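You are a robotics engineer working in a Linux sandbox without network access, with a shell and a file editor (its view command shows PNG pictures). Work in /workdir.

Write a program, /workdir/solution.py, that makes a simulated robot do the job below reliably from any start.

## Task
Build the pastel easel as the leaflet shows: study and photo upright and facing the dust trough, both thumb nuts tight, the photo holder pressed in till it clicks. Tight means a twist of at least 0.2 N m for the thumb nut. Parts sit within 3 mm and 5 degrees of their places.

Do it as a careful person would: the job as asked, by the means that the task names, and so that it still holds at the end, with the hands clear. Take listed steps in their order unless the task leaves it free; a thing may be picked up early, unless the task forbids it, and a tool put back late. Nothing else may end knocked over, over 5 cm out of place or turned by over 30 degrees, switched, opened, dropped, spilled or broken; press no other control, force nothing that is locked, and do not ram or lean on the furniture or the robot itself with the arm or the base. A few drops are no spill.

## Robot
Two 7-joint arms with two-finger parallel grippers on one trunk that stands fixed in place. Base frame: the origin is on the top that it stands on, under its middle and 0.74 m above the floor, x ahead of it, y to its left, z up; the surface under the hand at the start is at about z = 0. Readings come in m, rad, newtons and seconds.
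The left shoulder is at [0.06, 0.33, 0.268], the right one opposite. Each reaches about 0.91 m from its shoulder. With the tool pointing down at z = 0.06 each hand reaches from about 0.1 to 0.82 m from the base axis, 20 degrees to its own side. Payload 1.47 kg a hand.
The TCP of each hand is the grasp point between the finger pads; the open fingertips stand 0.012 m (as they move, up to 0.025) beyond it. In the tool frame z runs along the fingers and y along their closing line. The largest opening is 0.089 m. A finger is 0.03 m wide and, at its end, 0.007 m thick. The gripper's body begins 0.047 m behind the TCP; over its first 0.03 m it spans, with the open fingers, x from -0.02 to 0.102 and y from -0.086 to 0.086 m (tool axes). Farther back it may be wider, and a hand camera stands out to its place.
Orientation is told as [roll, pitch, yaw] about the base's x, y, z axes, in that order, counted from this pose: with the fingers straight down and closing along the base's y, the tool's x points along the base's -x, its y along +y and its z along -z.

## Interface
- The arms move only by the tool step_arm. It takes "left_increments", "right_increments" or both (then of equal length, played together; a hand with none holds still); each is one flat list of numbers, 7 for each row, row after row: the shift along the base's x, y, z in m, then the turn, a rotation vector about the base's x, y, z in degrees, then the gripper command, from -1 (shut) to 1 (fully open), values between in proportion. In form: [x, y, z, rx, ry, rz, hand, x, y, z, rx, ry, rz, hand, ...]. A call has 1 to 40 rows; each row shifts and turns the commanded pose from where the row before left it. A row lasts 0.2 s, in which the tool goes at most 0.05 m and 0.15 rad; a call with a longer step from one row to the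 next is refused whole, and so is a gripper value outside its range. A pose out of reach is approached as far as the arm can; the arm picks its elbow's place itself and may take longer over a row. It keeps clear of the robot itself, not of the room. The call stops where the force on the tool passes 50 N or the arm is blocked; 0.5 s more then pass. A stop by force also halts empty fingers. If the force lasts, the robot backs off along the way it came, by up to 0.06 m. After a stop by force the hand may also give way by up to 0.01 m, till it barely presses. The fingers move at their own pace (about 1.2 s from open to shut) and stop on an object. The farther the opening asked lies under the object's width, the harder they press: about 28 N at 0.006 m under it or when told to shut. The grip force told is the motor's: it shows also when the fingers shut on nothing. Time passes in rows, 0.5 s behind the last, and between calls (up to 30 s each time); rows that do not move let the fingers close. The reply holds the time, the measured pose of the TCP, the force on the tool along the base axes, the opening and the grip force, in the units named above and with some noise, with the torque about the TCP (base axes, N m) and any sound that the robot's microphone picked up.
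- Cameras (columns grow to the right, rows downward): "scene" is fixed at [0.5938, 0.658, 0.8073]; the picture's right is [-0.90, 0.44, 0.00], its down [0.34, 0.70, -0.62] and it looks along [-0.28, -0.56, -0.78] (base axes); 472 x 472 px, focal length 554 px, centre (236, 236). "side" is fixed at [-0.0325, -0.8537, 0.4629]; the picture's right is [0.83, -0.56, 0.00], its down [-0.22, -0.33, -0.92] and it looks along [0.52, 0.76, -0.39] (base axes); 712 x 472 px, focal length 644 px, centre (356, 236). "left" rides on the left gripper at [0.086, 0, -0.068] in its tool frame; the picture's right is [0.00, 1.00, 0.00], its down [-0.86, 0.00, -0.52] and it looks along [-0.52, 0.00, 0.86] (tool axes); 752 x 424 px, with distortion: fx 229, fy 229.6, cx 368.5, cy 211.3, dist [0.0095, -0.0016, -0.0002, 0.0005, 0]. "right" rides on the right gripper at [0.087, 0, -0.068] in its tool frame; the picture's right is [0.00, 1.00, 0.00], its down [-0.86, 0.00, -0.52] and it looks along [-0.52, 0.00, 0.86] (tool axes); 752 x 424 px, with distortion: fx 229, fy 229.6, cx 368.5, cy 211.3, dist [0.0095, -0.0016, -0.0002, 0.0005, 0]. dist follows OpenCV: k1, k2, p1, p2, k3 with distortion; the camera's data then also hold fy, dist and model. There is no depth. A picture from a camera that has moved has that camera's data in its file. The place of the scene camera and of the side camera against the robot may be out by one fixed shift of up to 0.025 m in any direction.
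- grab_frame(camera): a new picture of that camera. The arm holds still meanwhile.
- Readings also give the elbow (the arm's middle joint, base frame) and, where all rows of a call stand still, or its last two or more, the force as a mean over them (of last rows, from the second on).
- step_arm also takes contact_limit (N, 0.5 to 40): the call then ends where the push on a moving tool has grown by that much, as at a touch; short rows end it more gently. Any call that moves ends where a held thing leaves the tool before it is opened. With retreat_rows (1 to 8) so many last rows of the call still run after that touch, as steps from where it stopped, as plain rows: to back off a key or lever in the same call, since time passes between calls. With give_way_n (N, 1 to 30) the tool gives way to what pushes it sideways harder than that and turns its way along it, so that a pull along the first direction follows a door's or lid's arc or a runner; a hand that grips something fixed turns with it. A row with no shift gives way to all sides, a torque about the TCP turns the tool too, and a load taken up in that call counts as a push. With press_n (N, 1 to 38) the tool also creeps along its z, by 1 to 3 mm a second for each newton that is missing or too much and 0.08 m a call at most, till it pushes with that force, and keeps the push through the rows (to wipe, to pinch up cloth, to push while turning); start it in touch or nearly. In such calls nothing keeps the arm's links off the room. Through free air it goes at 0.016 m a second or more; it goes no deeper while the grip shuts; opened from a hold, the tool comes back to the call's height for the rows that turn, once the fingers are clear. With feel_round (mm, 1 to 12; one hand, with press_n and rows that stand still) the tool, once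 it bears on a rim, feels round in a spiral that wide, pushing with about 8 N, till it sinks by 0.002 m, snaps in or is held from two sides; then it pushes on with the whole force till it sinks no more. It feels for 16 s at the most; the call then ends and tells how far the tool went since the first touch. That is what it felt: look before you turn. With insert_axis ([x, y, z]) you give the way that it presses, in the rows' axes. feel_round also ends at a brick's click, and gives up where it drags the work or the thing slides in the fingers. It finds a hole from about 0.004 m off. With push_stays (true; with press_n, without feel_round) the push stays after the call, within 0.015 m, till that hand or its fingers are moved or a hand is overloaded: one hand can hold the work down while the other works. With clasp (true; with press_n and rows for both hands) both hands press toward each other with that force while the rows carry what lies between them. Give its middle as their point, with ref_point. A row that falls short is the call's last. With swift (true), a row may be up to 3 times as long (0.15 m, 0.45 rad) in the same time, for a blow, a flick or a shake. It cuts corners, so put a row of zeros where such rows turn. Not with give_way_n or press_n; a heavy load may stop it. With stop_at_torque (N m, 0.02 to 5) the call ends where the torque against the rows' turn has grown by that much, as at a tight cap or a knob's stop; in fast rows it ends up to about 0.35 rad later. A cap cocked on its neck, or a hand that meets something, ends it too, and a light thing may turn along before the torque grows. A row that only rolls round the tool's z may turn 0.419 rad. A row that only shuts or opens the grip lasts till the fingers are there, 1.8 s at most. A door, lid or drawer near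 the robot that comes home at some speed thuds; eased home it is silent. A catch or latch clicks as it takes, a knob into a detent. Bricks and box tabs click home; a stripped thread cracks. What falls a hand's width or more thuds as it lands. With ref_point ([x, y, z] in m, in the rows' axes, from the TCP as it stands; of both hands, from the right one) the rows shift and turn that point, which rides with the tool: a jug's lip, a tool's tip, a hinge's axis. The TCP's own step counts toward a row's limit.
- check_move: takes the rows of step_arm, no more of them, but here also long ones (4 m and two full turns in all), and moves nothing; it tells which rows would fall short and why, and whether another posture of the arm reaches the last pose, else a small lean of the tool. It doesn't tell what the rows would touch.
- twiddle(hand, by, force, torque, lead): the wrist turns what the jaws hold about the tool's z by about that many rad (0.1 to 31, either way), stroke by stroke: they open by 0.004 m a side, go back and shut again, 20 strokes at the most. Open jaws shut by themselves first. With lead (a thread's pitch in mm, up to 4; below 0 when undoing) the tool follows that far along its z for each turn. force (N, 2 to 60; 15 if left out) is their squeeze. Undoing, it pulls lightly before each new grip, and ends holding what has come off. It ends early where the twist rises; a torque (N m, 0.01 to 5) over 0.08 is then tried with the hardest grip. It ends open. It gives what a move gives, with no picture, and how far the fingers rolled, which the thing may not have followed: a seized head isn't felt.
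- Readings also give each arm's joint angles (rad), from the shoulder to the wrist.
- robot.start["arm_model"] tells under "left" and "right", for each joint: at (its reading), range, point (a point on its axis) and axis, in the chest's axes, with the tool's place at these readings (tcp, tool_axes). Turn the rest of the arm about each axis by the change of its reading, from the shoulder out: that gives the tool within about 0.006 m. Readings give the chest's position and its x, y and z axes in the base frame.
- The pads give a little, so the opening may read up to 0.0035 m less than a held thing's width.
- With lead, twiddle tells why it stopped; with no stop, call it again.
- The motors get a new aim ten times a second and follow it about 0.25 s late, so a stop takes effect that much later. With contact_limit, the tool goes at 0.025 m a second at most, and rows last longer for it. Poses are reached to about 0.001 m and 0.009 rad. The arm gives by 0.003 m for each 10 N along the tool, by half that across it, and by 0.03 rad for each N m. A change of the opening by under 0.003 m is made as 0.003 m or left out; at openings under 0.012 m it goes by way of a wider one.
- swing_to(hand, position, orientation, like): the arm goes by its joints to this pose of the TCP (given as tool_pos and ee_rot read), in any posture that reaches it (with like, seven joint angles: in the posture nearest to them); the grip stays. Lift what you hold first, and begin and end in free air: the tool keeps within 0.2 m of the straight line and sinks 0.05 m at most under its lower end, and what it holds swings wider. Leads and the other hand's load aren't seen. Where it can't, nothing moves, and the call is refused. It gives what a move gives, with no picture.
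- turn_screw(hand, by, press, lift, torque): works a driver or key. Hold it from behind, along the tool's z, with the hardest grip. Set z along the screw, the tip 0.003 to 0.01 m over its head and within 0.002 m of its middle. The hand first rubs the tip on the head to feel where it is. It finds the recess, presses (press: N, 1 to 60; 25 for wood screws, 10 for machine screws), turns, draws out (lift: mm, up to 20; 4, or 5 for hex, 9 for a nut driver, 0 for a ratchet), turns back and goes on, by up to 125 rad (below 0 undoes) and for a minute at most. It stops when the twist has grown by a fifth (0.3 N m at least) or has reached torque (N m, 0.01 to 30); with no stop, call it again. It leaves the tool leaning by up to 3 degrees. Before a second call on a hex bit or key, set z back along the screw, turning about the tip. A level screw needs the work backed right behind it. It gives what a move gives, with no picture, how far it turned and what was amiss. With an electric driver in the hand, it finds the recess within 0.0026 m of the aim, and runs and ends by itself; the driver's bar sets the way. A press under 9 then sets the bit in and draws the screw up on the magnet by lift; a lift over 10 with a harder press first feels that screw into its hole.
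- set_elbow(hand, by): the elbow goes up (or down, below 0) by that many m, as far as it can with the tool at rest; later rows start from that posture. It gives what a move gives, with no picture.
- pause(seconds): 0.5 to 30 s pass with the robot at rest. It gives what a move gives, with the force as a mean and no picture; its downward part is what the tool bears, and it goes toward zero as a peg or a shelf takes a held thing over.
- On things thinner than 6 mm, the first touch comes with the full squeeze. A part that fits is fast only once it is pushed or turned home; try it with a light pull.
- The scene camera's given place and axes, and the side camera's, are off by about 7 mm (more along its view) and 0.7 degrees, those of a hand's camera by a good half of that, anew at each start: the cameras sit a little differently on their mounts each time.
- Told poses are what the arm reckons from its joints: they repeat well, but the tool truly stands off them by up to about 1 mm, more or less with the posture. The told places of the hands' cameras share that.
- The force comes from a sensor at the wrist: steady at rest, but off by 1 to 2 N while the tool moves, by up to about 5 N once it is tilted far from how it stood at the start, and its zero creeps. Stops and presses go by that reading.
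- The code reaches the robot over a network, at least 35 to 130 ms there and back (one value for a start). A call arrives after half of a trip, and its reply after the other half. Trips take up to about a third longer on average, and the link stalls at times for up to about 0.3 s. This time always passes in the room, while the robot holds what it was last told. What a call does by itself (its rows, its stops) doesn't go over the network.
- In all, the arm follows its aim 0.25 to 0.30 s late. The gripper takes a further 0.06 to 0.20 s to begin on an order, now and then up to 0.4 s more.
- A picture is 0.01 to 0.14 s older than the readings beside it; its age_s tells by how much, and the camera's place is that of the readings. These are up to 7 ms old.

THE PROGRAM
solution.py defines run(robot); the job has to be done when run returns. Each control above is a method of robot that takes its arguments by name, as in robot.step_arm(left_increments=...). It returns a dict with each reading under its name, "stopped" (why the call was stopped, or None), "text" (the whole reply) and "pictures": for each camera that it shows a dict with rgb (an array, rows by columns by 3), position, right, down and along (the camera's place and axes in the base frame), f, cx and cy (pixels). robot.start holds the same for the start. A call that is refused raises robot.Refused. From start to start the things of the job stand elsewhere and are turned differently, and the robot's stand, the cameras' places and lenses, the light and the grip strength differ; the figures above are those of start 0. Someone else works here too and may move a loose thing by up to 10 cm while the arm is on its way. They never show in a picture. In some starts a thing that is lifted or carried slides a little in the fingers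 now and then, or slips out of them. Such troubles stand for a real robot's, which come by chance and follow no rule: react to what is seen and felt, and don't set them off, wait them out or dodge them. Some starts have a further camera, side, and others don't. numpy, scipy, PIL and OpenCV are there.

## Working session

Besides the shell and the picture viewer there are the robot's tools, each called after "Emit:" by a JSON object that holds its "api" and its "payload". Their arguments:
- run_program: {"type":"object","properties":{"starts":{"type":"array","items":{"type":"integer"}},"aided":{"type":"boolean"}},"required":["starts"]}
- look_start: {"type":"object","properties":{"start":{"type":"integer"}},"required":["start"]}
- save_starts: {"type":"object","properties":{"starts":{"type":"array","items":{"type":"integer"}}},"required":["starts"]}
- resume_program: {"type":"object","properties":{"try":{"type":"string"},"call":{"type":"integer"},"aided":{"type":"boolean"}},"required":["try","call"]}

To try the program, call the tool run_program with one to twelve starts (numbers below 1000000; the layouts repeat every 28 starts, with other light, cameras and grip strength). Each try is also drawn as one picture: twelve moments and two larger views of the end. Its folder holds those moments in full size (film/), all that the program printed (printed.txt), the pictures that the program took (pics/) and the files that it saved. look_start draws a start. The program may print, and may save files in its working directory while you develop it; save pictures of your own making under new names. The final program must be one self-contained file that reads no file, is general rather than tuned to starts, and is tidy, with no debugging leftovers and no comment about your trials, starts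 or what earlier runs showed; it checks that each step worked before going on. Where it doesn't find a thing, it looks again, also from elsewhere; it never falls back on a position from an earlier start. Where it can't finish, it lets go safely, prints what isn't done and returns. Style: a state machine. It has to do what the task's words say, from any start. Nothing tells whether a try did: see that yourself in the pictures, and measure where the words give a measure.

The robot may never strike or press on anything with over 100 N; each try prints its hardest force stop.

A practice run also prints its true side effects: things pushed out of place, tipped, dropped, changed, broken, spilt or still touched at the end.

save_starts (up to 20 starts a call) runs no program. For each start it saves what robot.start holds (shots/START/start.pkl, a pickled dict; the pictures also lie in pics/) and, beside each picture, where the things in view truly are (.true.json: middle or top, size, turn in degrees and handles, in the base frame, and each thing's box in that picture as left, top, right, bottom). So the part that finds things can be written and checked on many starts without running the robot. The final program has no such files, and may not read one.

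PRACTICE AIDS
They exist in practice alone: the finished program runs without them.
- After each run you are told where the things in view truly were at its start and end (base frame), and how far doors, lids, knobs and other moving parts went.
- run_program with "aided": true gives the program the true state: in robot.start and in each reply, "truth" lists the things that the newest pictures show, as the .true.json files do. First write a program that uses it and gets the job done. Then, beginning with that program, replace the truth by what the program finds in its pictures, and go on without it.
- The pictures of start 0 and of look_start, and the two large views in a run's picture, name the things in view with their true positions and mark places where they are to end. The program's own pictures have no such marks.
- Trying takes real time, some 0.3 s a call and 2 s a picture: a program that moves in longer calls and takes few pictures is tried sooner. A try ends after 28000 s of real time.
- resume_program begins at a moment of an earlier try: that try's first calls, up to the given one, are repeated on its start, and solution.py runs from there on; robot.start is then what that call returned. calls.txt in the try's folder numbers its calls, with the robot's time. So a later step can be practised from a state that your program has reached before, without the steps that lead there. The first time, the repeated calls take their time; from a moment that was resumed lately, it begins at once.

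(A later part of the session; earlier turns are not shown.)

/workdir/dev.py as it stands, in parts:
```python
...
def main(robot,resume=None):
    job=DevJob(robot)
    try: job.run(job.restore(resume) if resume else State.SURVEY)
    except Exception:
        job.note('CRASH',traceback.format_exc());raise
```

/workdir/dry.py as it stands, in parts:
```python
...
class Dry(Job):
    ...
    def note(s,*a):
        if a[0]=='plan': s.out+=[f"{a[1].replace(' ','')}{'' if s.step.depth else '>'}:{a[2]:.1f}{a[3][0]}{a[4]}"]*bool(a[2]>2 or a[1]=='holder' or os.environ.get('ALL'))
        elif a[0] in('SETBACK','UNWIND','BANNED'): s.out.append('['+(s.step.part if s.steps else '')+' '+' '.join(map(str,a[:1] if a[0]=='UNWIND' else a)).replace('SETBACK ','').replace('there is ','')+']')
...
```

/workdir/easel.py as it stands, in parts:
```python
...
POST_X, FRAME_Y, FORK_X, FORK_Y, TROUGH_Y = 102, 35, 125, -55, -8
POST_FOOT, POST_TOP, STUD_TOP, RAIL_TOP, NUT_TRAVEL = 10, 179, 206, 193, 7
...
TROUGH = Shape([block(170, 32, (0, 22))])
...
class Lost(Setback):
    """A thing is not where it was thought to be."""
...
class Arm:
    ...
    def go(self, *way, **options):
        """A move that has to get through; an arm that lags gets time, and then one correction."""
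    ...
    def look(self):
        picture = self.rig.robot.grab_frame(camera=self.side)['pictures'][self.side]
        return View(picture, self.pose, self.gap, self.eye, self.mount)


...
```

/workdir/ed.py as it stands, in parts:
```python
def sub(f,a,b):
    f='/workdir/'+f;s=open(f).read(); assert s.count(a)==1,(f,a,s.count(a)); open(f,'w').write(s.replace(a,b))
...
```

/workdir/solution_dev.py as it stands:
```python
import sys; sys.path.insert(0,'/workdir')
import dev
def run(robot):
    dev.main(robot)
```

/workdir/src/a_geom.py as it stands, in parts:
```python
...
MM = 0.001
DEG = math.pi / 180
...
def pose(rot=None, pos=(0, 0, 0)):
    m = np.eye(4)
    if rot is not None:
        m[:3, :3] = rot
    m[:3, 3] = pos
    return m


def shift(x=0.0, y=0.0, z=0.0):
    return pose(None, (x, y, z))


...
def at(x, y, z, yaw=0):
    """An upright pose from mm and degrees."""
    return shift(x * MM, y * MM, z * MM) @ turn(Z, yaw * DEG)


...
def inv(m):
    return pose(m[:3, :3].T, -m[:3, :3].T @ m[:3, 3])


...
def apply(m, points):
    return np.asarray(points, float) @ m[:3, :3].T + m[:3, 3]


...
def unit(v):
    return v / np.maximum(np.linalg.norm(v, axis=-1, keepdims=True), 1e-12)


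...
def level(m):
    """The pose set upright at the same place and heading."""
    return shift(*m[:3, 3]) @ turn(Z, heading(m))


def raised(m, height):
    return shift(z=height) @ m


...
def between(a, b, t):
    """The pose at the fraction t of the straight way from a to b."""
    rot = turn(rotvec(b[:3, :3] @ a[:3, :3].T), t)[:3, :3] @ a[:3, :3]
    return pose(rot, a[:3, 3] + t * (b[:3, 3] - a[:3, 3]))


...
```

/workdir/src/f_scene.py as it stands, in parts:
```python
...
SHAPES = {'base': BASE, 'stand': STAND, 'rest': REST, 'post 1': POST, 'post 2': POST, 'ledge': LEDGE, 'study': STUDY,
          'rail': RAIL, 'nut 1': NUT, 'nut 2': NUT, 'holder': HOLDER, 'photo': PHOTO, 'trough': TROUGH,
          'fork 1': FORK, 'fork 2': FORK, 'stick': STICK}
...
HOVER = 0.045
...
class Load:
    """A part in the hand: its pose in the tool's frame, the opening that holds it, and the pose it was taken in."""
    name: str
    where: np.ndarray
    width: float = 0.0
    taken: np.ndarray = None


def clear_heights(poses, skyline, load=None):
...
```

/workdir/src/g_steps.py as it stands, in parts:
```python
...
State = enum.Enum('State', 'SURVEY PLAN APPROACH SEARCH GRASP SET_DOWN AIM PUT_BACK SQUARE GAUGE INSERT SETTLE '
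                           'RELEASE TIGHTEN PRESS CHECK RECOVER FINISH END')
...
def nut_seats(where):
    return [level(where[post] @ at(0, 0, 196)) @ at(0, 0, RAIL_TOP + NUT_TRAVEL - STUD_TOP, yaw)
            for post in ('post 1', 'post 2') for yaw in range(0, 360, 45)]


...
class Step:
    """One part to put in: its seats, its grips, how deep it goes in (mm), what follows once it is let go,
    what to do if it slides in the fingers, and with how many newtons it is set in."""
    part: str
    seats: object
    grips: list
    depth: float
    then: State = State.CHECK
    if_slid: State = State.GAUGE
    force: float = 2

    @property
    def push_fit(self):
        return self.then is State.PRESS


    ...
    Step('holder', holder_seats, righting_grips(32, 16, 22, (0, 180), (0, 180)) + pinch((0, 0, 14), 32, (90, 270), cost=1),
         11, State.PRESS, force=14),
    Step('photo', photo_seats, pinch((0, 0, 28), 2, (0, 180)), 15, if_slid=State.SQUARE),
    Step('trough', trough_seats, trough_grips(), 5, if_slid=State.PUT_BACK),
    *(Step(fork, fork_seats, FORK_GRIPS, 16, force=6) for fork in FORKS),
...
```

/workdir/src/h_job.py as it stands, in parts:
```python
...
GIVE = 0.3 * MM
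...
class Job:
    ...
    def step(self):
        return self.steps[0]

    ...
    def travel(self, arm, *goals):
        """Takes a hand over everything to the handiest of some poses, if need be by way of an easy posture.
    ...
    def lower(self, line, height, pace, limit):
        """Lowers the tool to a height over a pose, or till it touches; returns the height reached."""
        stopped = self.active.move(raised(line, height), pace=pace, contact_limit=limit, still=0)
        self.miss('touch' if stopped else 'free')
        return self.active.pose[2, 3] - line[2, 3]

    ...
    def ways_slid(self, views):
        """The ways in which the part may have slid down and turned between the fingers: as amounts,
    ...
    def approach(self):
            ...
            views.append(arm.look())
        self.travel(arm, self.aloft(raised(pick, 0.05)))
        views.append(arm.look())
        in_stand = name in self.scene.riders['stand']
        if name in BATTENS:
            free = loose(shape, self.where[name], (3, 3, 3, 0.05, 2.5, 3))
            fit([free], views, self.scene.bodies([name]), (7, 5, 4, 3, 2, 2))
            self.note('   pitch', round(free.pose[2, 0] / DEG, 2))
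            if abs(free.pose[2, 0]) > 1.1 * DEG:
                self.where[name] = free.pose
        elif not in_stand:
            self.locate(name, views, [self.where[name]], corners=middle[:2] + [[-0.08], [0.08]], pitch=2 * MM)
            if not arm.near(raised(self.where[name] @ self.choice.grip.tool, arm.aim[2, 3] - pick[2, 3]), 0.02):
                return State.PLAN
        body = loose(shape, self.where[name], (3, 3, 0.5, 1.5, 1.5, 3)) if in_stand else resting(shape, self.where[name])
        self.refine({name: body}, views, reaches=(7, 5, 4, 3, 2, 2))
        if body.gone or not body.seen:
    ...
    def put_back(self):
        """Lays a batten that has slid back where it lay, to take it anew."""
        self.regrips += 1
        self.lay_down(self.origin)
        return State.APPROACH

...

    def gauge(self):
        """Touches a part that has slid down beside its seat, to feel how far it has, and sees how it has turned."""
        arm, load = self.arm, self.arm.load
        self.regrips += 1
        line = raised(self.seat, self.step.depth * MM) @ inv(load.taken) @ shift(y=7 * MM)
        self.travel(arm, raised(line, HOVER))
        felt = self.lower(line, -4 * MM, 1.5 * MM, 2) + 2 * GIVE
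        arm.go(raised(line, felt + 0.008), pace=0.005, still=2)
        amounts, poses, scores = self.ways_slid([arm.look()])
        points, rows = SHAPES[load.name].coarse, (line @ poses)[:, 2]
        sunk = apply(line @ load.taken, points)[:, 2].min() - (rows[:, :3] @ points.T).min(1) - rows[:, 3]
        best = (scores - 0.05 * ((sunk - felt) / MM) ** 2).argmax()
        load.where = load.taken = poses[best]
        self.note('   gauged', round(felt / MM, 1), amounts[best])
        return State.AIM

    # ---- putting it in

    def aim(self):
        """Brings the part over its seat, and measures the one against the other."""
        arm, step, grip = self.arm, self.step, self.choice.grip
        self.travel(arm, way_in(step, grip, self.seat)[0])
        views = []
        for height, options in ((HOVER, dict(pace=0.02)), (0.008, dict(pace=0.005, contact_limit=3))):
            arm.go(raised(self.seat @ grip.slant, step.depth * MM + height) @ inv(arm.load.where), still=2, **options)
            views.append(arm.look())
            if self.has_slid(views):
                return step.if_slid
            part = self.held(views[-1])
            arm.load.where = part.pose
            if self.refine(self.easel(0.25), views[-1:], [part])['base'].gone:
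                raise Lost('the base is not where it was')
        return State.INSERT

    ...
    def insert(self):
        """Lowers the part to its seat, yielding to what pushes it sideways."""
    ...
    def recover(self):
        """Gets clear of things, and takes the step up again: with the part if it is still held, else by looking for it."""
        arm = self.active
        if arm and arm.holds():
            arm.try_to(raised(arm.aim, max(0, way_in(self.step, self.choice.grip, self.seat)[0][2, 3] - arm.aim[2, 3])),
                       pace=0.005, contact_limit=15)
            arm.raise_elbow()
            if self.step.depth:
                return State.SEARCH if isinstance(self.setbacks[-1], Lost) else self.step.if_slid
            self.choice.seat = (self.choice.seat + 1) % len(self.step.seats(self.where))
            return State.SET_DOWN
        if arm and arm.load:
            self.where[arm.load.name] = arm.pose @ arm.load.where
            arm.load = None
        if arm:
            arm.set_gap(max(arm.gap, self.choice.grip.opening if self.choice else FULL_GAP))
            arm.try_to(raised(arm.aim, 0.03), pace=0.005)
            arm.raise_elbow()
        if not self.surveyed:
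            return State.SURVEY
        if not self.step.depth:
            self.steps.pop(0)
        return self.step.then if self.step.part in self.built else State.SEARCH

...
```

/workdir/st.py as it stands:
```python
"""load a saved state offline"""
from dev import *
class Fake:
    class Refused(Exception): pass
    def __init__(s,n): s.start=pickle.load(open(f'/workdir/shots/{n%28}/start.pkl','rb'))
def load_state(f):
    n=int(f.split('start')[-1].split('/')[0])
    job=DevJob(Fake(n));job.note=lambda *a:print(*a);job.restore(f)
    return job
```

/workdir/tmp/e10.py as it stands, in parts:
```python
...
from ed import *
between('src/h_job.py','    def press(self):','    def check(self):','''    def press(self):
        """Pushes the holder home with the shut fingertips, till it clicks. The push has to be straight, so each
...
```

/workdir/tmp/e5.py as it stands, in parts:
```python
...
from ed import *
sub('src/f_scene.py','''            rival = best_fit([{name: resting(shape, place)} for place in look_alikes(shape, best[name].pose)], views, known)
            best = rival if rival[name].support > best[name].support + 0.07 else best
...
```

View /workdir/tmp/a.png

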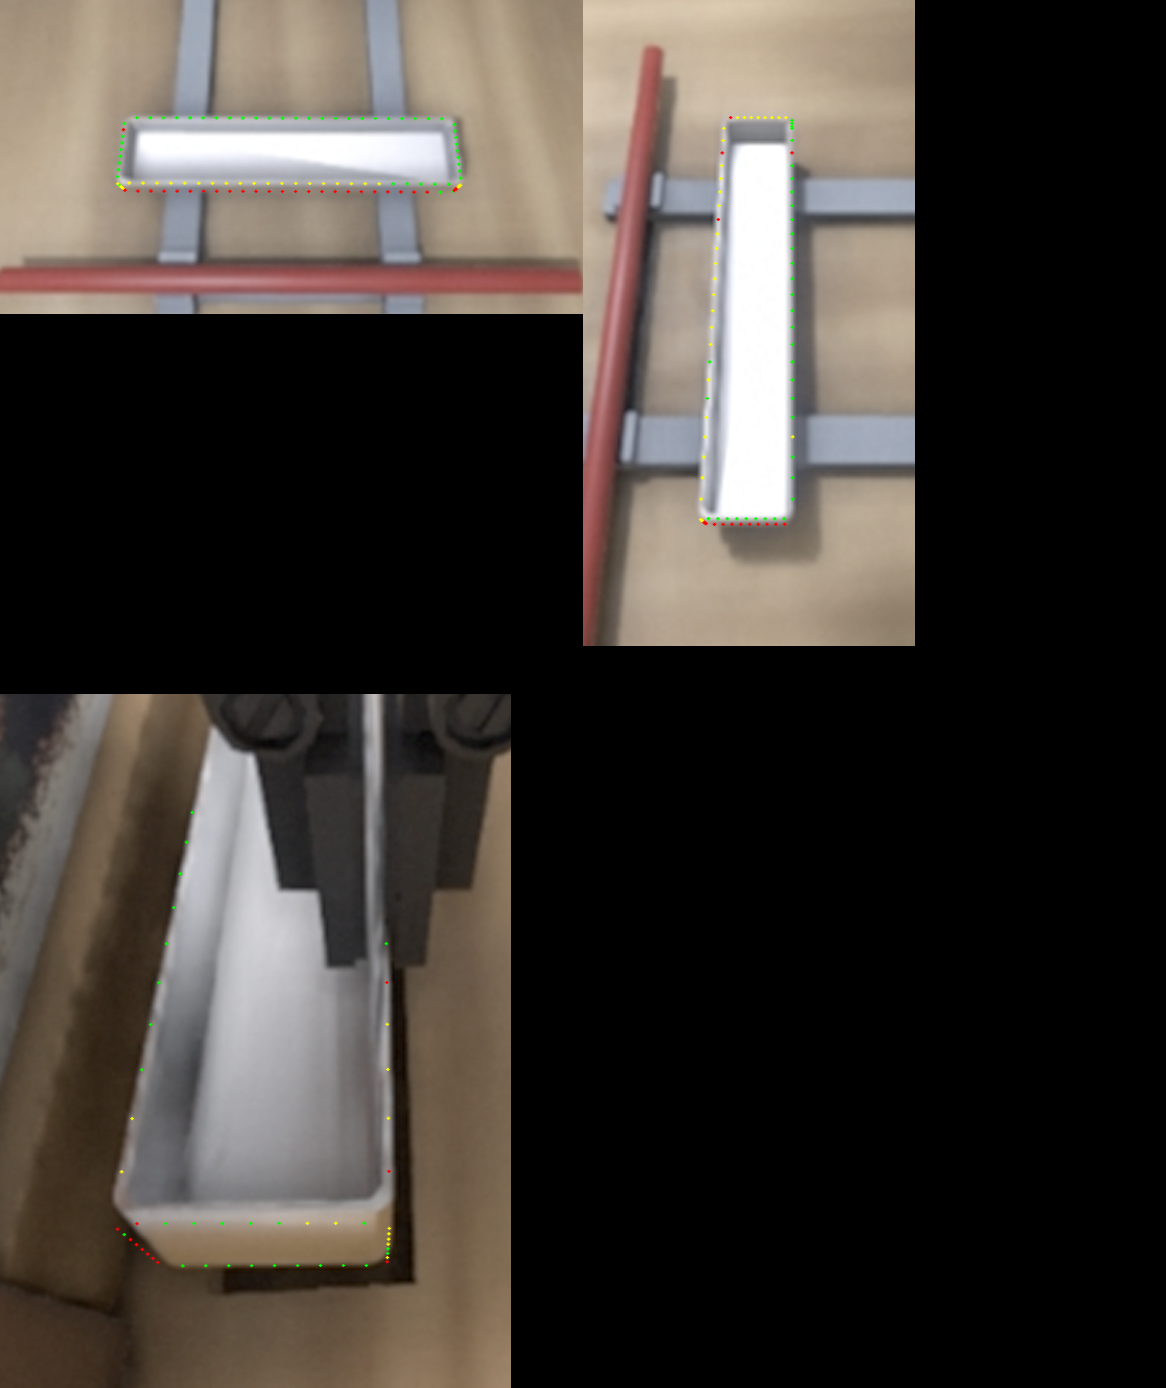

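```bash
cd /workdir && for d in runs/022_start*; do awk -v d=$d '/pitch/{p=$3; getline; getline; print d, p, $0}' $d/log.txt; done | sed 's/runs.022_//; s/sup .* err/err/' | awk '{k=$3; a[k]=a[k] "\n" $0} END{for(k in a) print a[k]}' | cut -c1-100; grep -h -B1 -A3 "found trough\|found rail" runs/021_start24/log.txt | grep found | cut -c1-160
```

```text
start0 0.56        ledge   err [-0.3  0.5 -0. ] yaw -0.2 tilt 0.0/0
start1 0.04        ledge   err [ 0.   0.4 -0. ] yaw 0.4 tilt 0.0/0
start10 7.12        ledge   err [-0.3  0.7 -1.3] yaw 0.4 tilt 7.6/7
start11 0.26        ledge   err [ 0.1  0.7 -0. ] yaw -0.7 tilt 0.0/0
start2 0.1        ledge   err [-0.   0.8 -0. ] yaw -0.8 tilt 0.0/0
start3 0.06        ledge   err [ 0.  -0.1 -0. ] yaw -0.5 tilt 0.0/0
start4 -0.22        ledge   err [-0.1  0.3 -0. ] yaw 0.4 tilt 0.0/0
start5 -0.05        ledge   err [-0.7  0.3 -0. ] yaw -0.8 tilt 0.0/0
start5 -0.07        ledge   err [-0.3 -0.3 -0. ] yaw -0.3 tilt 0.0/0
start6 0.2        ledge   err [-0.4  0.7 -0. ] yaw 0.1 tilt 0.0/0
start7 -6.75        ledge   err [-0.2  0.3 -0.9] yaw -0.3 tilt 6.8/7
start8 -0.01        ledge   err [ 0.2  0.6 -0. ] yaw 1.2 tilt 0.0/0
start8 0.11        ledge   err [ 0.3 -0.3 -0. ] yaw 1.2 tilt 0.0/0
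start9 0.23        ledge   err [ 0.9 -0.1 -0. ] yaw -0.5 tilt 0.0/0

start0 -0.07        trough  err [ 0.1  0.5 -0. ] yaw -0.3 tilt 0.0/0
start1 0.75        trough  err [ 1.   1.2 -0. ] yaw 0.2 tilt 0.0/0
start11 0.06        trough  err [-0.3  0.4 -0. ] yaw -0.7 tilt 0.0/0
start3 -0.2        trough  err [ 0.5 -0.  -0. ] yaw -0.5 tilt 0.0/0
start4 -6.28        trough  err [ 0.1 -0.4  0.9] yaw -0.4 tilt 6.3/6
start6 0.89        trough  err [-0.4  0.2 -0. ] yaw -0.0 tilt 0.0/0
start8 -1.09        trough  err [-0.  -0.8  0. ] yaw 1.1 tilt 0.0/0
start8 -2.02        trough  err [ 0.   0.7 -1.4] yaw 0.0 tilt 2.0/0
start8 -2.6        trough  err [0.1 0.  0.1] yaw 0.2 tilt 2.3/0
start8 -1.26        trough  err [ 1.1 -0.1 -0.4] yaw 0.9 tilt 0.8/0
start8 -2.08        trough  err [ 0.6 -0.2 -1.3] yaw 0.2 tilt 1.2/0
start9 0.61        trough  err [ 1.2 -0.3 -0. ] yaw -0.4 tilt 0.0/0

start0 0.26        rail    err [-0.2  0.2  0. ] yaw -0.3 tilt 0.0/0
start1 0.09        rail    err [ 0.1  0.8 -0. ] yaw 0.3 tilt 0.0/0
start10 0.06        rail    err [-0.5  0.8 -0. ] yaw -0.4 tilt 0.0/0
start11 0.05        rail    err [0.4 0.3 0. ] yaw -0.6 tilt 0.0/0
start2 0.2        rail    err [ 0.3 -0.1 -0. ] yaw -0.8 tilt 0.0/0
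start3 0.05        rail    err [-0.4  0.2  0. ] yaw -0.4 tilt 0.0/0
start4 -0.05        rail    err [-0.   0.7 -0. ] yaw -0.1 tilt 0.0/0
start5 -0.16        rail    err [-0.9  0.1 -0. ] yaw -0.8 tilt 0.0/0
start6 0.13        rail    err [-0.1 -0.4 -0. ] yaw 0.1 tilt 0.0/0
start7 0.04        rail    err [ 0.3  0.  -0. ] yaw -0.3 tilt 0.0/0
start8 0.04        rail    err [ 0.5  0.1 -0. ] yaw 1.2 tilt 0.0/0
start9 0.1        rail    err [ 0.2  0.  -0. ] yaw -0.5 tilt 0.0/0

start0 0.33        stick   err [-0.5 -0.6 -0. ] yaw -0.2 tilt 0.0/13
start1 -0.15        stick   err [-0.1 -0.4 -0. ] yaw 0.3 tilt 0.0/13
start11 -0.09        stick   err [-0.4  0.3 -0. ] yaw -0.7 tilt 0.0/13
start3 0.31        stick   err [-0.3  0.5 -0. ] yaw -0.4 tilt 0.0/14
start4 0.05        stick   err [-0.1 -0.1 -0. ] yaw -0.2 tilt 0.0/13
start6 0.26        stick   err [-0.4  0.5 -0. ] yaw 0.1 tilt 0.0/13
start8 0.04        stick   err [ 0.5 -0.9 -0. ] yaw 1.1 tilt 0.0/15
start9 0.43        stick   err [ 0.8 -0.3 -0. ] yaw -0.5 tilt 0.0/13
[123]   found stick fit 6 sup 0.79 seen True [ 372.5 -303.9   18. ] [ 0.   -0.    6.38] err [ 0.4  1.4 -0. ] yaw -0.6 tilt 0.0/13
[123]   found trough fit 7 sup 0.80 seen True [ 365.8 -247.1   12. ] [-0.   -0.    6.41] err [0.4 0.7 0. ] yaw -0.6 tilt 0.0/0
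[123]   found rail fit 8 sup 0.80 seen True [458.7 131.8   0. ] [ 0.    0.   93.15] err [-0.6  0.9  0. ] yaw 0.2 tilt 0.0/0
[123]   found ledge fit 9 sup 0.73 seen True [ 333.6 -129.7   12. ] [-0.   -0.    8.01] err [-0.1  0.7 -0. ] yaw 0.0 tilt 0.0/0
[123]   found rest fit 10 sup 0.84 seen True [ 362.5 -215.3   -0. ] [-0.    0.   96.35] err [ 0.8  1.3 -3. ] yaw -0.7 tilt 0.0/0
[123]   found holder fit 11 sup 0.82 seen True [199. 436.   8.] [ 90.    -0.   -34.62] err [-0.5 -0.2 -0. ] yaw 0.4 tilt 90.0/90
```

```bash
cd /workdir && for d in runs/022_start* runs/021_start*; do awk -v d=$d '/slide /{sl=$0} /^      \*/{last=$0} /gauged/{g=$0; want=1; before=last; s=sl} want&&/^      \*/{sub(/.*slide/,"",s); sub(/.*gauged/,"",g); b=before; sub(/sup.*err/,"",b); a=$0; sub(/sup.*err/,"",a); print d, "S" s, "| G" g, "|", a; want=0}' $d/log.txt; done | sed 's/runs.0//; s/_start/:/; s/  */ /g' | cut -c1-170
```

```text
22:1 S [-0.8 0. 3.5] gain 0.01 of 0.64 | G -0.1 [-0.8 -0.8 6. ] | *nut 2 [ 0.2 -0. 0.6] yaw 0.6 tilt 0.2/5
22:1 S [-0.8 0.8 0. ] gain 0.00 of 0.64 | G -3.9 [ 1.6 -1.6 0. ] | *nut 2 [1.2 0.1 2. ] yaw 0.5 tilt 0.4/5
22:1 S [-1.6 1.6 0. ] gain 0.00 of 0.64 | G 2.8 [-2.4 2.4 -0.5] | *nut 2 [-1.2 -0.1 -0.4] yaw 0.4 tilt 0.1/3
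22:3 S [-1.6 4.8 -0.5] gain 0.09 of 0.59 SLID | G 5.6 [-0.8 5.6 2. ] | *post 1 [ 0.5 -0.4 -0.2] yaw -0.0 tilt 0.1/3
22:3 S [ 0. -0.8 -2. ] gain 0.04 of 0.69 | G 0.4 [-1.6 0. -1.5] | *post 1 [-2.8 0.1 -1.1] yaw -0.4 tilt 0.4/1
22:3 S [-1.6 0.8 3.5] gain 0.00 of 0.53 | G -0.7 [ 0. -0.8 2.5] | *nut 2 [0.4 0.2 0.2] yaw 0.4 tilt 0.3/2
21:16 S [-1.6 0.8 1. ] gain 0.00 of 0.58 | G 0.5 [-1.6 0.8 0.5] | *fork 2 [-2.4 -0.4 -1.4] yaw 0.2 tilt 0.3/1
21:19 S [-0.8 4. -2.5] gain 0.36 of 0.83 SLID | G 4.7 [-2.4 3.2 4. ] | *holder [-0.9 -0.1 0.6] yaw -0.2 tilt 0.1/2
21:24 S [ 0. 33.6 1.5] gain 0.38 of 0.65 SLID | G 34.4 [-0.8 34.4 0.5] | *post 2 [-1.9 -0.3 -1.1] yaw -0.4 tilt 0.1/0
21:24 S [-0.8 -0.8 3.5] gain 0.01 of 0.66 | G 0.3 [-0.8 0. 1. ] | *holder [-0.7 -0.6 -0.9] yaw -0.3 tilt 0.4/1
21:27 S [-0.8 0. 0. ] gain 0.00 of 0.58 | G 1.4 [-2.4 0.8 1.5] | *fork 1 [-2.4 -0.9 -1.4] yaw 0.1 tilt 0.2/2
21:27 S [0. 0. 0.] gain 0.00 of 0.45 | G 0.2 [0. 0. 0.] | *fork 1 [-1.8 0.1 -1.6] yaw 0.1 tilt 0.3/1
```

```bash
cd /workdir && awk '/== PLAN holder/{p=1} /== PRESS/{if(p&&c++)exit} p' runs/022_start7/log.txt | grep -v "^       \(post\|nut\|study\|ledge\|photo\)" | cut -c1-170 | head -60
```

```text
[865] == PLAN holder call 349
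[865] UNWIND [ 0.576 -0.119  0.227  1.906  0.023  1.351 -1.574]
[870]    unwound [ 0.01  -0.438 -0.007  1.817 -0.003  1.765  0.009]
[870] plan holder 7.7 left 2 1
[870] == APPROACH holder call 351
[884]   found holder fit 58 sup 0.80 seen True [486.7  74.6   8. ] [90.   -0.    6.23] err [ 0.7 -0.6 -0. ] yaw -0.8 tilt 90.0/90
[884]   fit 58 
       holder  sup 0.80 n 156 [0.82 0.78] off [-0.6  0.2 -0.   0.  -0.  -0.4] err [ 0.7 -0.6 -0. ] yaw -0.8 tilt 90.0/90
[884]   fit 59 
       holder  sup 0.80 n 156 [0.82 0.78] off [-0.  0. -0.  0. -0. -0.] err [ 0.7 -0.6 -0. ] yaw -0.8 tilt 90.0/90
[884] == GRASP holder call 357
[900] shut 0.032 [-0.2 -0.2 -0.2] 28.2
[902] == AIM holder call 364
[910]    slide [0.8 4.8 1.5] gain 0.05 of 0.51 
[910]   fit 60 
      *holder  sup 0.65 n  46  off [-0.2 -0.  -0.   0.   0.  -0. ] err [-1.5  0.1  4.5] yaw 0.5 tilt 0.2/3
[910]   fit 61 
       base    sup 0.60 n  30  off [-1.  -0.2 -0.6  0.1  0.1  0.2] err [-1.   0.9 -0.7] yaw -0.7 tilt 0.5/0 
       rail    sup 0.67 n  75  off [-0. -0. -0. -0.  0. -0.] err [-0.1  1.3 -0.9] yaw -0.4 tilt 0.4/0 
[912]    slide [0.8 4.8 1. ] gain 0.04 of 0.51 
[912]   fit 62 
      *holder  sup 0.66 n  46  off [-0.3 -0.  -0.1 -0.  -0.   0. ] err [-2.1  0.6  4.2] yaw 0.6 tilt 0.3/3
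[912]   fit 63 
       base    sup 0.32 n  17  off [-0.1 -0.2  0.   0.   0.1  0. ] err [-1.2  1.  -0.7] yaw -0.7 tilt 0.6/0 
       rail    sup 0.78 n  75  off [-0.  -0.1 -0.  -0.   0.   0.1] err [-0.6  1.1 -0.9] yaw -0.3 tilt 0.5/0 
[912] == INSERT holder call 370
[914]    aim 0.0 0.0 [ 0.5  0.3 15.7] [ 0.2 -0.1 -0.1] [-1.  -1.8 -0.6] [ 0.12 -0.13  0.23] 0.032
[917]    touch [-0.5 -0.4 10.7] [-0.4 -0.1  0.4] [-1.4 -2.2  0.7] [ 0.12 -0.12  0.23] 0.032
[919]    aim -1.3 0.0 [-0.3  0.7 14.8] [-0.2  0.3 -0. ] [-0.5 -2.9  1.2] [ 0.06 -0.18  0.18] 0.032
[922]    touch [-0.4  1.   9.9] [-0.5  0.1  0.2] [-2.1 -3.2  1.2] [ 0.06 -0.11  0.18] 0.032
[927]    aim 1.3 0.0 [ 0.2 -2.2 16.8] [-0.4  0.4 -0.1] [-1.1 -1.6 -0.6] [ 0.1  -0.14  0.2 ] 0.032
[930]    touch [-0.4 -1.8 14.8] [-0.8 -0.1  0.2] [-1.3 -1.5  0.2] [ 0.15 -0.19  0.25] 0.032
[932]    aim -0.7 1.1 [ 0.5  0.2 14.6] [-0.5  0.2  0.1] [-0.5 -3.2  2. ] [ 0.04 -0.21  0.15] 0.032
[935]    free [-0.2  2.7  6.6] [-0.9  0.1  0.2] [-7.2 -0.8  8.9] [ 0.17 -0.26  0.29] 0.032
[936] == RELEASE holder call 384
[936]    HEARD ['heard: thud']
[939] == PRESS holder call 386
[950]    free [0.388 0.008 0.219] [-0.2  0.   0.7]
[958]    free [0.389 0.008 0.219] [-2.5  2.8 10.3]
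[967]    free [0.389 0.008 0.219] [-5.4  6.1 20.9]
[970] CLICKED False
[970] SETBACK PRESS the holder does not click
[970] == RECOVER holder call 397
```

```bash
cd /workdir && cat ed.py && cat > tmp/e1.py <<'EOF'
import sys; sys.path.insert(0,'/workdir')
from ed import *
g,h,f='src/g_steps.py','src/h_job.py','src/f_scene.py'
sub(g,"""    return [level(where[post] @ at(0, 0, 196)) @ at(0, 0, RAIL_TOP + NUT_TRAVEL - STUD_TOP, yaw)
            for post in ('post 1', 'post 2') for yaw in range(0, 360, 45)]""",
"""    return [level(where['rail'] @ at(s * POST_X, 0, RAIL_TOP - POST_TOP)) @ at(0, 0, NUT_TRAVEL, yaw)
            for s in (-1, 1) for yaw in range(0, 360, 45)]""")
sub(g,"""    what to do if it slides in the fingers, and with how many newtons it is set in.\"\"\"""",
"""    what to do if it slides in the fingers, with how many newtons it is set in, and whether it is always
    gauged by touch, since pictures hardly show a small slide of it.\"\"\"""")
sub(g,"""    force: float = 2
""","""    force: float = 2
    gauged: bool = False
""")
sub(g,"11, State.PRESS, force=14),","11, State.PRESS, force=14, gauged=True),")
sub(g,"5, if_slid=State.PUT_BACK),","5, if_slid=State.PUT_BACK, gauged=True),")
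sub(f,"""    taken: np.ndarray = None
""","""    taken: np.ndarray = None
    gauged: bool = False
""")
between(h,"    def gauge(self):","    # ---- putting it in",'''    def gauge(self):
        """Sets the part down just beside its seat, which evens a long one out, to feel how far it has slid."""
        arm, load = self.arm, self.arm.load
        self.regrips += 1
        line = raised(self.seat @ self.choice.grip.slant, self.step.depth * MM) @ inv(load.taken)
        aside = unit(line[:3, 1] * [1, 1, 0])
        line = shift(*aside * math.copysign(6.5 * MM, -aside @ self.where['base'][:3, 1])) @ line
        self.travel(arm, raised(line, HOVER))
        felt = self.lower(line, -4 * MM, 1.5 * MM, 6)
        arm.go(raised(line, felt + 4 * MM), pace=0.005, still=2)
        felt = max(-MM, self.lower(line, -4 * MM, MM, 2) + 2 * GIVE)
        arm.go(raised(line, felt + 0.008), pace=0.005, still=2)
        amounts, poses, scores = self.ways_slid([arm.look()])
        points, rows = SHAPES[load.name].coarse, (line @ poses)[:, 2]
        sunk = apply(line @ load.taken, points)[:, 2].min() - (rows[:, :3] @ points.T).min(1) - rows[:, 3]
        best = (scores - 0.05 * ((sunk - felt) / MM) ** 2 - 0.08 * (np.abs(amounts[:, ::2]) > 0.1).sum(1)).argmax()
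        load.where = load.taken = poses[best]
        load.gauged = True
        self.note('   gauged', round(felt / MM, 1), amounts[best])
        return State.AIM

''')
sub(h,"""                raise Lost('the base is not where it was')
        return State.INSERT""","""                raise Lost('the base is not where it was')
        return State.GAUGE if step.gauged and not arm.load.gauged else State.INSERT""")
sub(h,"if abs(free.pose[2, 0]) > 1.1 * DEG:","if abs(free.pose[2, 0]) > (3 if shape is TROUGH else 1.1) * DEG:")
sub(h,"""            if self.step.depth:
                return State.SEARCH if isinstance(self.setbacks[-1], Lost) else self.step.if_slid
""","""            if self.step.depth and isinstance(self.setbacks[-1], Lost):
                return State.SEARCH
            if self.step.depth:
                return State.PUT_BACK if self.step.push_fit and len(self.setbacks) % 3 == 2 else self.step.if_slid
""")
sub(h,'"""Lays a batten that has slid back where it lay, to take it anew."""','"""Lays a part that has slid back where it lay, to take it anew."""')
EOF
python tmp/e1.py && python build.py && python -c "import easel" && sed -n '/def level/,/^def /p;/def raised/,/^def /p' src/a_geom.py; grep -n "def gauge" -A3 src/h_job.py; cat dry.py | head -70
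```

```text
def sub(f,a,b):
    f='/workdir/'+f;s=open(f).read(); assert s.count(a)==1,(f,a,s.count(a)); open(f,'w').write(s.replace(a,b))
def between(f,a,b,new):
    """replace from marker a up to (not including) marker b (None = end)"""
    f='/workdir/'+f;s=open(f).read(); assert s.count(a)==1,(f,a,s.count(a))
    i=s.index(a);j=len(s) if b is None else s.index(b,i+1)
    open(f,'w').write(s[:i]+new+s[j:])
def level(m):
    """The pose set upright at the same place and heading."""
    return shift(*m[:3, 3]) @ turn(Z, heading(m))


def raised(m, height):
def raised(m, height):
    return shift(z=height) @ m


def apart(a, b):
486:    def gauge(self):
487-        """Sets the part down just beside its seat, which evens a long one out, to feel how far it has slid."""
488-        arm, load = self.arm, self.arm.load
489-        self.regrips += 1
"""kinematic dry run: dry.py START[:x,y,yaw of holder] ...  (uses tmp/survN.pkl when there)"""
from dev import *
from st import Fake
import types
class B:
    seen=True;gone=False
    def __init__(s,p=None,shape=None): s.pose=p;s.shape=shape
def put(arm,q,p):
    r=arm.rig.reading;r[arm.side+'_joint angles']=q;r[arm.side+'_tool_pos']=p[:3,3].copy()
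    r[arm.side+'_ee_rot']=Rotation.from_matrix((p@DOWN)[:3,:3]).as_euler('xyz')
def fine(a,way):
    out=[]
    for b in way:
        d,t=apart(a,b);n=1+int(max(d/0.03,t/0.15));out+=[between(a,b,(k+1)/n) for k in range(n)];a=b
    return out
def move(arm,*way,**k):
    if way:
        q=arm.chain.follow(arm.joints,fine(arm.aim,way))
        if not q: return 'unreachable'
        arm.rig.job.rows+=len(arm.rows(way,k.get('pace',0.045),1))+3
        put(arm,q[-1],way[-1]);arm.aim=way[-1]
    c=arm.rig.job.choice
    arm.rig.reading[arm.side+'_finger_gap']=max((arm.grip+1)/2*FULL_GAP,c.grip.width if c and arm.grip==-1 else 0)
def raise_elbow(arm):
    q=arm.joints
    if abs(q[4])<0.3: return
    for _ in range(60):
        tool,pts,ax=arm.chain.forward(q);J=np.vstack([np.cross(ax,tool[:3,3]-pts).T,ax.T]);n=np.linalg.svd(J)[2][-1]*0.04
        h=[arm.chain.forward(q+s*n)[1][3,2] for s in(-1,0,1)]
        if np.argmax(h)==1: break
        r=arm.chain.follow(q+n*(np.argmax(h)-1),[arm.aim])
        if not r: break
        q=r[0]
    put(arm,q,arm.aim)
def swing(arm,goal):
    q=np.array(EASY_POSTURE);q=arm.chain.follow(q,fine(arm.chain.forward(q)[0],[goal]))[-1];put(arm,q,goal);arm.aim=goal;arm.rig.job.out.append('swing')
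Arm.swing=swing
Body.seen=True;Body.gone=False;easel.fit=lambda *a,**k:None
Arm.move=move;Arm.raise_elbow=raise_elbow;Arm.look=lambda a:None
Arm.can_follow=lambda a,way:bool(a.chain.follow(a.joints,fine(a.aim,way)))
class Dry(Job):
    rows=0
    def note(s,*a):
        if a[0]=='plan': s.out+=[f"{a[1].replace(' ','')}{'' if s.step.depth else '>'}:{a[2]:.1f}{a[3][0]}{a[4]}"]*bool(a[2]>2 or a[1]=='holder' or os.environ.get('ALL'))
        elif a[0] in('SETBACK','UNWIND','BANNED'): s.out.append('['+(s.step.part if s.steps else '')+' '+' '.join(map(str,a[:1] if a[0]=='UNWIND' else a)).replace('SETBACK ','').replace('there is ','')+']')
    def enter(s,st): pass
    def miss(s,t): pass
    def locate(s,*a,**k): return True
    def refine(s,bodies,*a,**k): return {n:B() for n in bodies}
    def has_slid(s,v): return False
    def held(s,v): return B(s.arm.load.where)
    def lower(s,line,h,pace,limit):
        s.active.go(raised(line,max(h,0)));s.rig.clicked=True;return max(h,0)
    def search(s): return State.PLAN
    def tighten(s):
        s.rig.call=lambda *a,**k:dict(text='fingers rolled: 38.0',stopped='the twist at the wrist rose to the torque asked for')
        a=s.arm;r=Job.tighten(s);s.out.append(f"T{a.side[0]}{s.arm.side[0]}{s.arm.chain.polar(s.seat)[1]:.2f}/{s.rig.other(s.arm).chain.polar(s.seat)[1]:.2f}");return r
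    def check(s):
        frame=s.where['base']@at(0,15,320)
        s.send_either([s.aloft(frame@at(0,0,0,yaw)@DOWN) for yaw in(90,50,130)])
        s.steps.pop(0);s.begin_step();return State.PLAN if s.steps else State.FINISH
    def report(s): s.out.append('DONE' if not s.steps else 'FAILED '+s.step.part)
def make(n):
    job=Dry(Fake(n));job.rig.job=job;job.out=[];job.surveyed=True;job.rig.reading=dict(job.rig.reading);t=truth_all(n)
    if os.path.exists(f'tmp/surv{n}.pkl'):
        w,job.scene.clutter,job.scene.bare=pickle.load(open(f'tmp/surv{n}.pkl','rb'));job.where.update(w)
        W=truth_where(t)
        if 'holder' in W: job.where['holder']=W['holder']
    else:
        job.where.update(fill(truth_where(t)));job.scene.clutter=truth_clutter(t)
```

```bash
cd /workdir && tail -12 dry.py && sed -i 's/    def has_slid(s,v): return False/    def has_slid(s,v): return False\n    def ways_slid(s,v): return np.zeros((1,3)),s.arm.load.taken[None],np.zeros(1)\n    def press(s):\n        top=s.where["holder"]@shift(z=HOLDER.hi[2]);a=s.send_either([raised(top@at(0,0,0,yaw)@DOWN,fingertip(0)+0.025) for yaw in(90,270)]);a.go(raised(a.aim,-0.025));a.go(raised(a.aim,0.025));return State.CHECK/' dry.py && time python dry.py 0 5 7 8 2>&1 | cut -c1-250; cat > solution.py <<'EOF'
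import sys
sys.path.insert(0,'/workdir')
import dev
def run(robot):
    dev.main(robot, resume='/workdir/runs/022_start10/states/0369_PRESS.pkl')
EOF
```

```text
        job.scene.bare[35:95,45:155]=True
    job.park(job.rig.right);job.park(job.rig.left)
    return job
def skip_to(job,part):
    while job.step.part!=part:
        s=job.steps.pop(0);seat=job.free_seats(s)[0][1];job.scene.take(s.part);job.where[s.part]=raised(seat,-7*MM*(s.part in NUTS));job.built.append(s.part)
if __name__=='__main__':
    for a in sys.argv[1:]:
        t0=time.time();job=make(int(a))
        if os.environ.get('ONLY'): skip_to(job,os.environ['ONLY']);job.steps[:]=job.steps[:1];job.out.append(str(job.where[job.step.part][:2,3].round(2)))
        job.run(State.PLAN)
        print(a,' '.join(job.out)[:300],job.out[-1],f'rows {job.rows} {time.time()-t0:.0f}s',flush=True)
0 Tll0.46/0.28 Tll0.42/0.48 [holder UNWIND] swing holder>:0.2l0 holder:2.7l2 trough:2.6r12 DONE DONE rows 2797 11s
5 Tlr0.17/0.52 Tll0.37/0.38 holder:1.8l3 trough:2.6r0 DONE DONE rows 2868 7s
7 Tll0.54/0.41 Tll0.39/0.54 [holder UNWIND] holder:7.7l2 trough:2.6r0 stick:2.4r0 DONE DONE rows 2837 12s
8 Tll0.31/0.48 Tll0.52/0.45 holder:3.8l1 [holder BANNED] [holder UNWIND] holder:4.1l2 [holder BANNED] holder:3.9l1 photo:4.3l0 [photo UNWIND] swing [trough UNWIND] trough:6.1r4 [stick UNWIND] stick:9.4r0 DONE DONE rows 2965 10s
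real	0m40.934s
user	0m39.724s
sys	0m0.089s
```

Emit:
{"api": "resume_program", "payload": {"try": "022_start10", "call": 369, "aided": true}}

```text
start 10: the program ran to its end; ended at 1236 s after 182 calls; force stops 0; side effects: none; picture: runs/026_start10/film.png
truly, at the start (base frame, m): easel base middle [0.244, 0.012, 0.015], turned -38.0 degrees; grooved post middle [0.348, 0.393, 0.104], turned -103.0 degrees; hand rest fork middle [0.285, 0.408, 0.046], turned -103.0 degrees; grooved post middle [0.335, 0.335, 0.104], turned 77.0 degrees; hand rest fork middle [0.274, 0.359, 0.046], turned -103.0 degrees; mounted sunset study middle [0.401, 0.305, 0.066], turned -103.0 degrees; ledge rail middle [0.387, -0.217, 0.026], turned -3.0 degrees; top rail middle [0.356, -0.293, 0.019], turned 9.0 degrees; small photo card middle [0.339, 0.259, 0.044], turned -103.0 degrees; dust trough middle [0.365, -0.352, 0.023], turned 9.0 degrees; red hand rest stick middle [0.373, -0.408, 0.018], turned 9.0 degrees; thumb nut middle [0.257, 0.306, 0.033], turned -103.0 degrees; thumb nut middle [0.246, 0.257, 0.033], turned -103.0 degrees; photo holder middle [0.515, 0.308, 0.008], turned 2.0 degrees; grey parts stand middle [0.327, 0.321, 0.017], turned -103.0 degrees; easel leaflet middle [0.641, 0.004, 0.133], turned -87.0 degrees
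truly, at the end (base frame, m): easel base middle [0.244, 0.012, 0.015], turned -38.0 degrees; grooved post middle [0.185, 0.102, 0.108], turned -40.0 degrees; hand rest fork middle [0.309, -0.108, 0.05], turned 142.0 degrees; grooved post middle [0.346, -0.022, 0.108], turned 140.0 degrees; hand rest fork middle [0.112, 0.045, 0.05], turned 142.0 degrees; mounted sunset study middle [0.265, 0.04, 0.118], turned -37.0 degrees; ledge rail middle [0.266, 0.04, 0.044], turned -37.0 degrees; top rail middle [0.266, 0.04, 0.187], turned -38.0 degrees; small photo card middle [0.266, 0.04, 0.231], turned -38.0 degrees; dust trough middle [0.239, 0.005, 0.035], turned 142.0 degrees; red hand rest stick middle [0.211, -0.032, 0.081], turned 142.0 degrees; thumb nut middle [0.185, 0.102, 0.201], turned -57.0 degrees; thumb nut middle [0.346, -0.022, 0.201], turned -51.0 degrees; photo holder middle [0.266, 0.04, 0.199], turned -38.0 degrees; red spray head middle [0.3, -0.595, 0.008], turned -90.0 degrees; small yellow bottle middle [0.3, -0.52, 0.056], turned -75.0 degrees
The easel is built.
```

```bash
cd /workdir && grep "press\|CLICK\|HEARD\|gauged\|SETBACK\|CHECK \|touch\|free " runs/026_start10/log.txt | cut -c1-140 | head -70
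```

```text
[935]    press [-0.   0.1 11.9] [0. 0. 0.]
[936]    press [ 0.2 -0.1  9.6] [ 0.1  0.1 -0.2]
[938]    press [0.3 0.2 7.6] [ 0.1  0.1 -0.1]
[939]    press [-0.5 -0.4  6.4] [ 0.   0.  -0.5]
[940]    press [ 0.5 -0.6  6.3] [-1.1  0.2  3.5]
[941]    press [ 0.8 -0.3  6.3] [-1.3 -0.6  6.5]
[943]    press [ 0.1 -0.5  6.1] [-1.2 -0.2 10. ]
[944]    press [ 0.2 -0.7  5.9] [-1.7  0.4 13.5]
[945]    press [ 0.5 -0.4  5.5] [-2.2  0.5 17.1]
[946]    press [ 0.5 -0.1  5.2] [-2.9  0.6 19.2]
[948]    press [-0.5  0.   4.7] [-2.5  0.7 22. ]
[949]    press [ 1.  -0.9  4.4] [-2.4  0.8 25.8]
[949]    HEARD ['heard: snap']
[950]    press [-0.3  0.4  0.2] [-2.2 -0.9 20.8]
[952] CLICKED True
[952] == CHECK holder call 386
[955] CHECK holder 0.94 [-0.1 -0.1 -0.3] [-0.1  0.   0. ]
[986]    free [0.6 0.  8.9] [ 0.  -0.1 -0.2] [-0.4  0.1 -0.2] [-0.02 -0.06  0.03] 0.002
[990]    touch [ 0.5 -0.2  0.5] [-0.1 -0.1 -0.2] [-0.5  0.1  0.5] [-0.02 -0.05  0.04] 0.002
[992] == CHECK photo call 414
[996] CHECK photo 0.85 [ 0.2 -1.1 -0. ] [-0.3 -0.   0.1]
[1047]    touch [1.  4.4 5.7] [-0.1 -0.1 -0.2] [ 0.3 -0.8  1.5] [0.07 0.14 0.01] 0.0029
[1050]    touch [0.5 5.3 5.9] [-0.1 -0.  -0.3] [0.1 0.1 0.5] [-0.03  0.08 -0.01] 0.0029
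[1051]    gauged -0.0 [0. 0. 0.]
[1064]    free [-0.1 -0.9 -0.2] [-0.1  0.1 -0.2] [0. 0. 0.] [-0.03  0.05 -0.01] 0.0029
[1066]    touch [ 0.1 -0.8 -1.4] [-0.1 -0.  -0.1] [-0.1 -0.1  0.4] [-0.04  0.03 -0.02] 0.0029
[1073] == CHECK trough call 458
[1077] CHECK trough 0.91 [0.1 0.4 0.2] [ 0.   0.2 -0.2]
[1120]    free [-0.1 -0.2  8.4] [-0.  0.  0.] [-0.5  0.  -0.1] [ 0.01 -0.08  0.04] 0.0159
[1123]    touch [-0.3 -0.3 -0.1] [-0.   0.1  0. ] [-0.4 -0.2  0.3] [ 0.03 -0.07  0.04] 0.0159
[1126] == CHECK fork 1 call 486
[1129] CHECK fork 1 0.75 [-0.  -0.3  0. ] [ 0.1 -0.  -0.1]
[1160]    touch [-0.8 -0.6 17.8] [-0.1 -0.   0.2] [-0.2 -0.3  0.7] [ 0.05 -0.06  0.04] 0.0159
[1164]    touch [-0.4 -2.  17.8] [-0.1 -0.2  0.2] [-0.2  0.   0.3] [ 0.   -0.05  0.04] 0.0159
[1169]    free [-0.   0.8  8.3] [-0.  -0.  -0.3] [-0.3 -0.3 -0.2] [ 0.02 -0.04  0.05] 0.0159
[1172]    touch [0.  1.  1.9] [-0.  -0.  -0.3] [0.  0.5 0.7] [-0.02 -0.01  0.04] 0.0159
[1174] == CHECK fork 2 call 518
[1177] CHECK fork 2 0.77 [ 0.3  0.2 -0. ] [ 0.1  0.  -0. ]
[1220]    free [0.2 0.1 3.7] [ 0.2 -0.  -0. ] [-0.3  0.   0.4] [-0.03 -0.01  0.  ] 0.0116
[1221]    touch [-0.  -0.2  0.7] [ 0.2  0.1 -0.1] [-0.3  0.   0.6] [-0.02 -0.04  0.01] 0.0116
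[1224] == CHECK stick call 546
[1228] CHECK stick 0.85 [-0.5 -0.2 -0.2] [-0.  -0.2  0.2]
```

View /workdir/runs/026_start10/film.png

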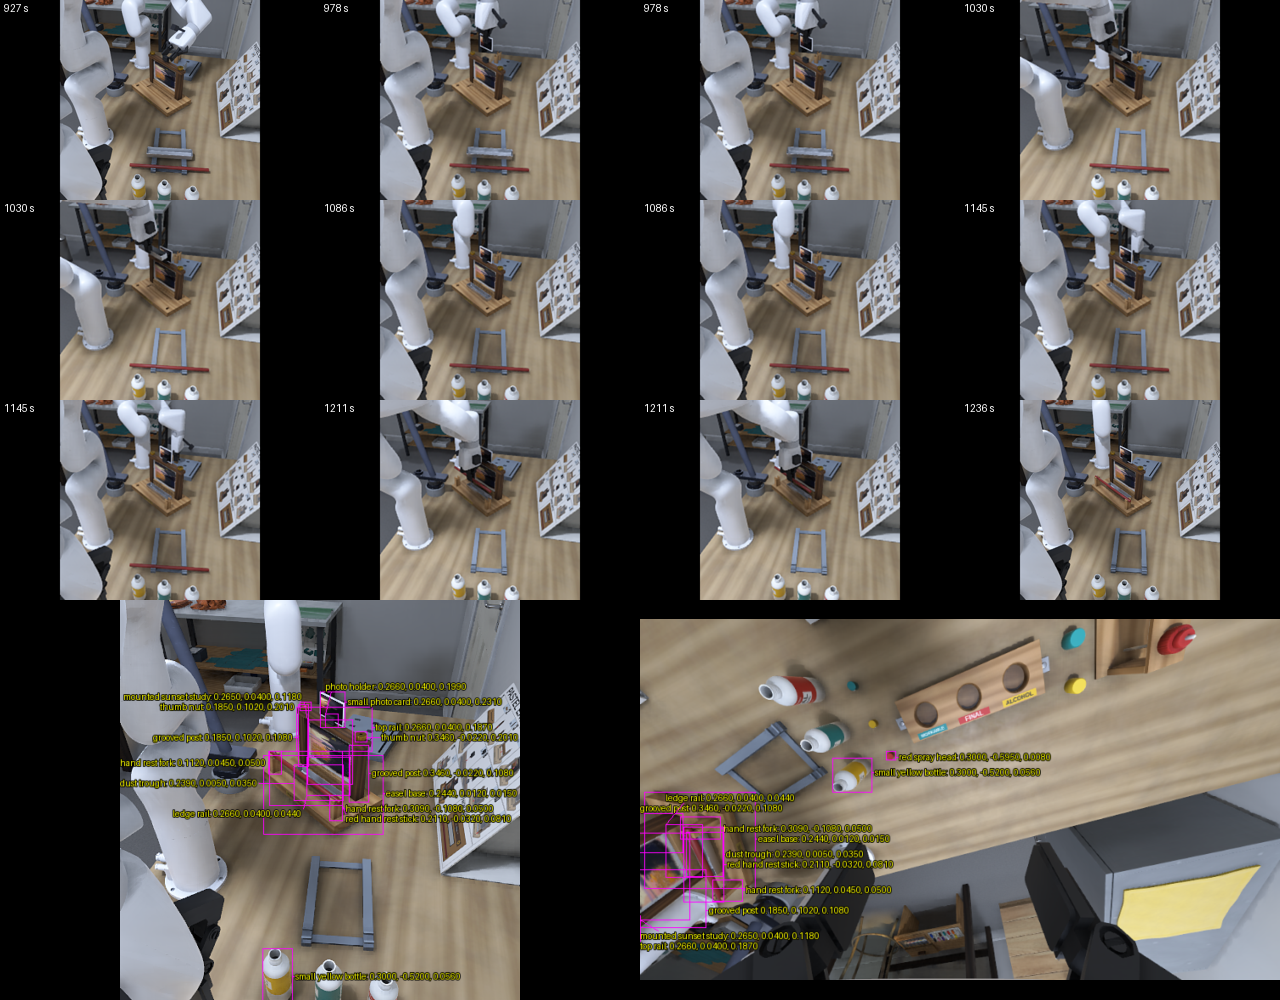

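```bash
cd /workdir && cp solution_dev.py solution.py; for d in runs/02[12]_start*; do awk -v d=$d '/== TIGHTEN/{p=1;n=$5} p&&$1=="nut"&&$2==n{printf "%s/%s ", $4,$6; p=0}' $d/log.txt; done; echo
```

```text
0.66/54 0.70/51 0.79/54 0.75/51 0.81/52 0.68/56 0.92/52 0.79/54 0.90/54 0.86/51 0.74/56 0.85/52 0.88/52 0.85/52 0.63/55 0.84/54 0.90/51 0.81/52 0.81/52 0.91/51 0.86/54 0.66/53 0.68/53 0.89/53 0.89/53 0.81/51 0.65/53 0.60/53 0.71/53 0.68/53 0.77/52 0.76/53 0.46/53 0.77/53 0.57/53 0.73/53 0.64/53 0.62/56 0.72/53 0.77/53 0.63/53 0.69/53 0.84/51 0.82/55 0.72/53 0.80/53 0.82/53 
```

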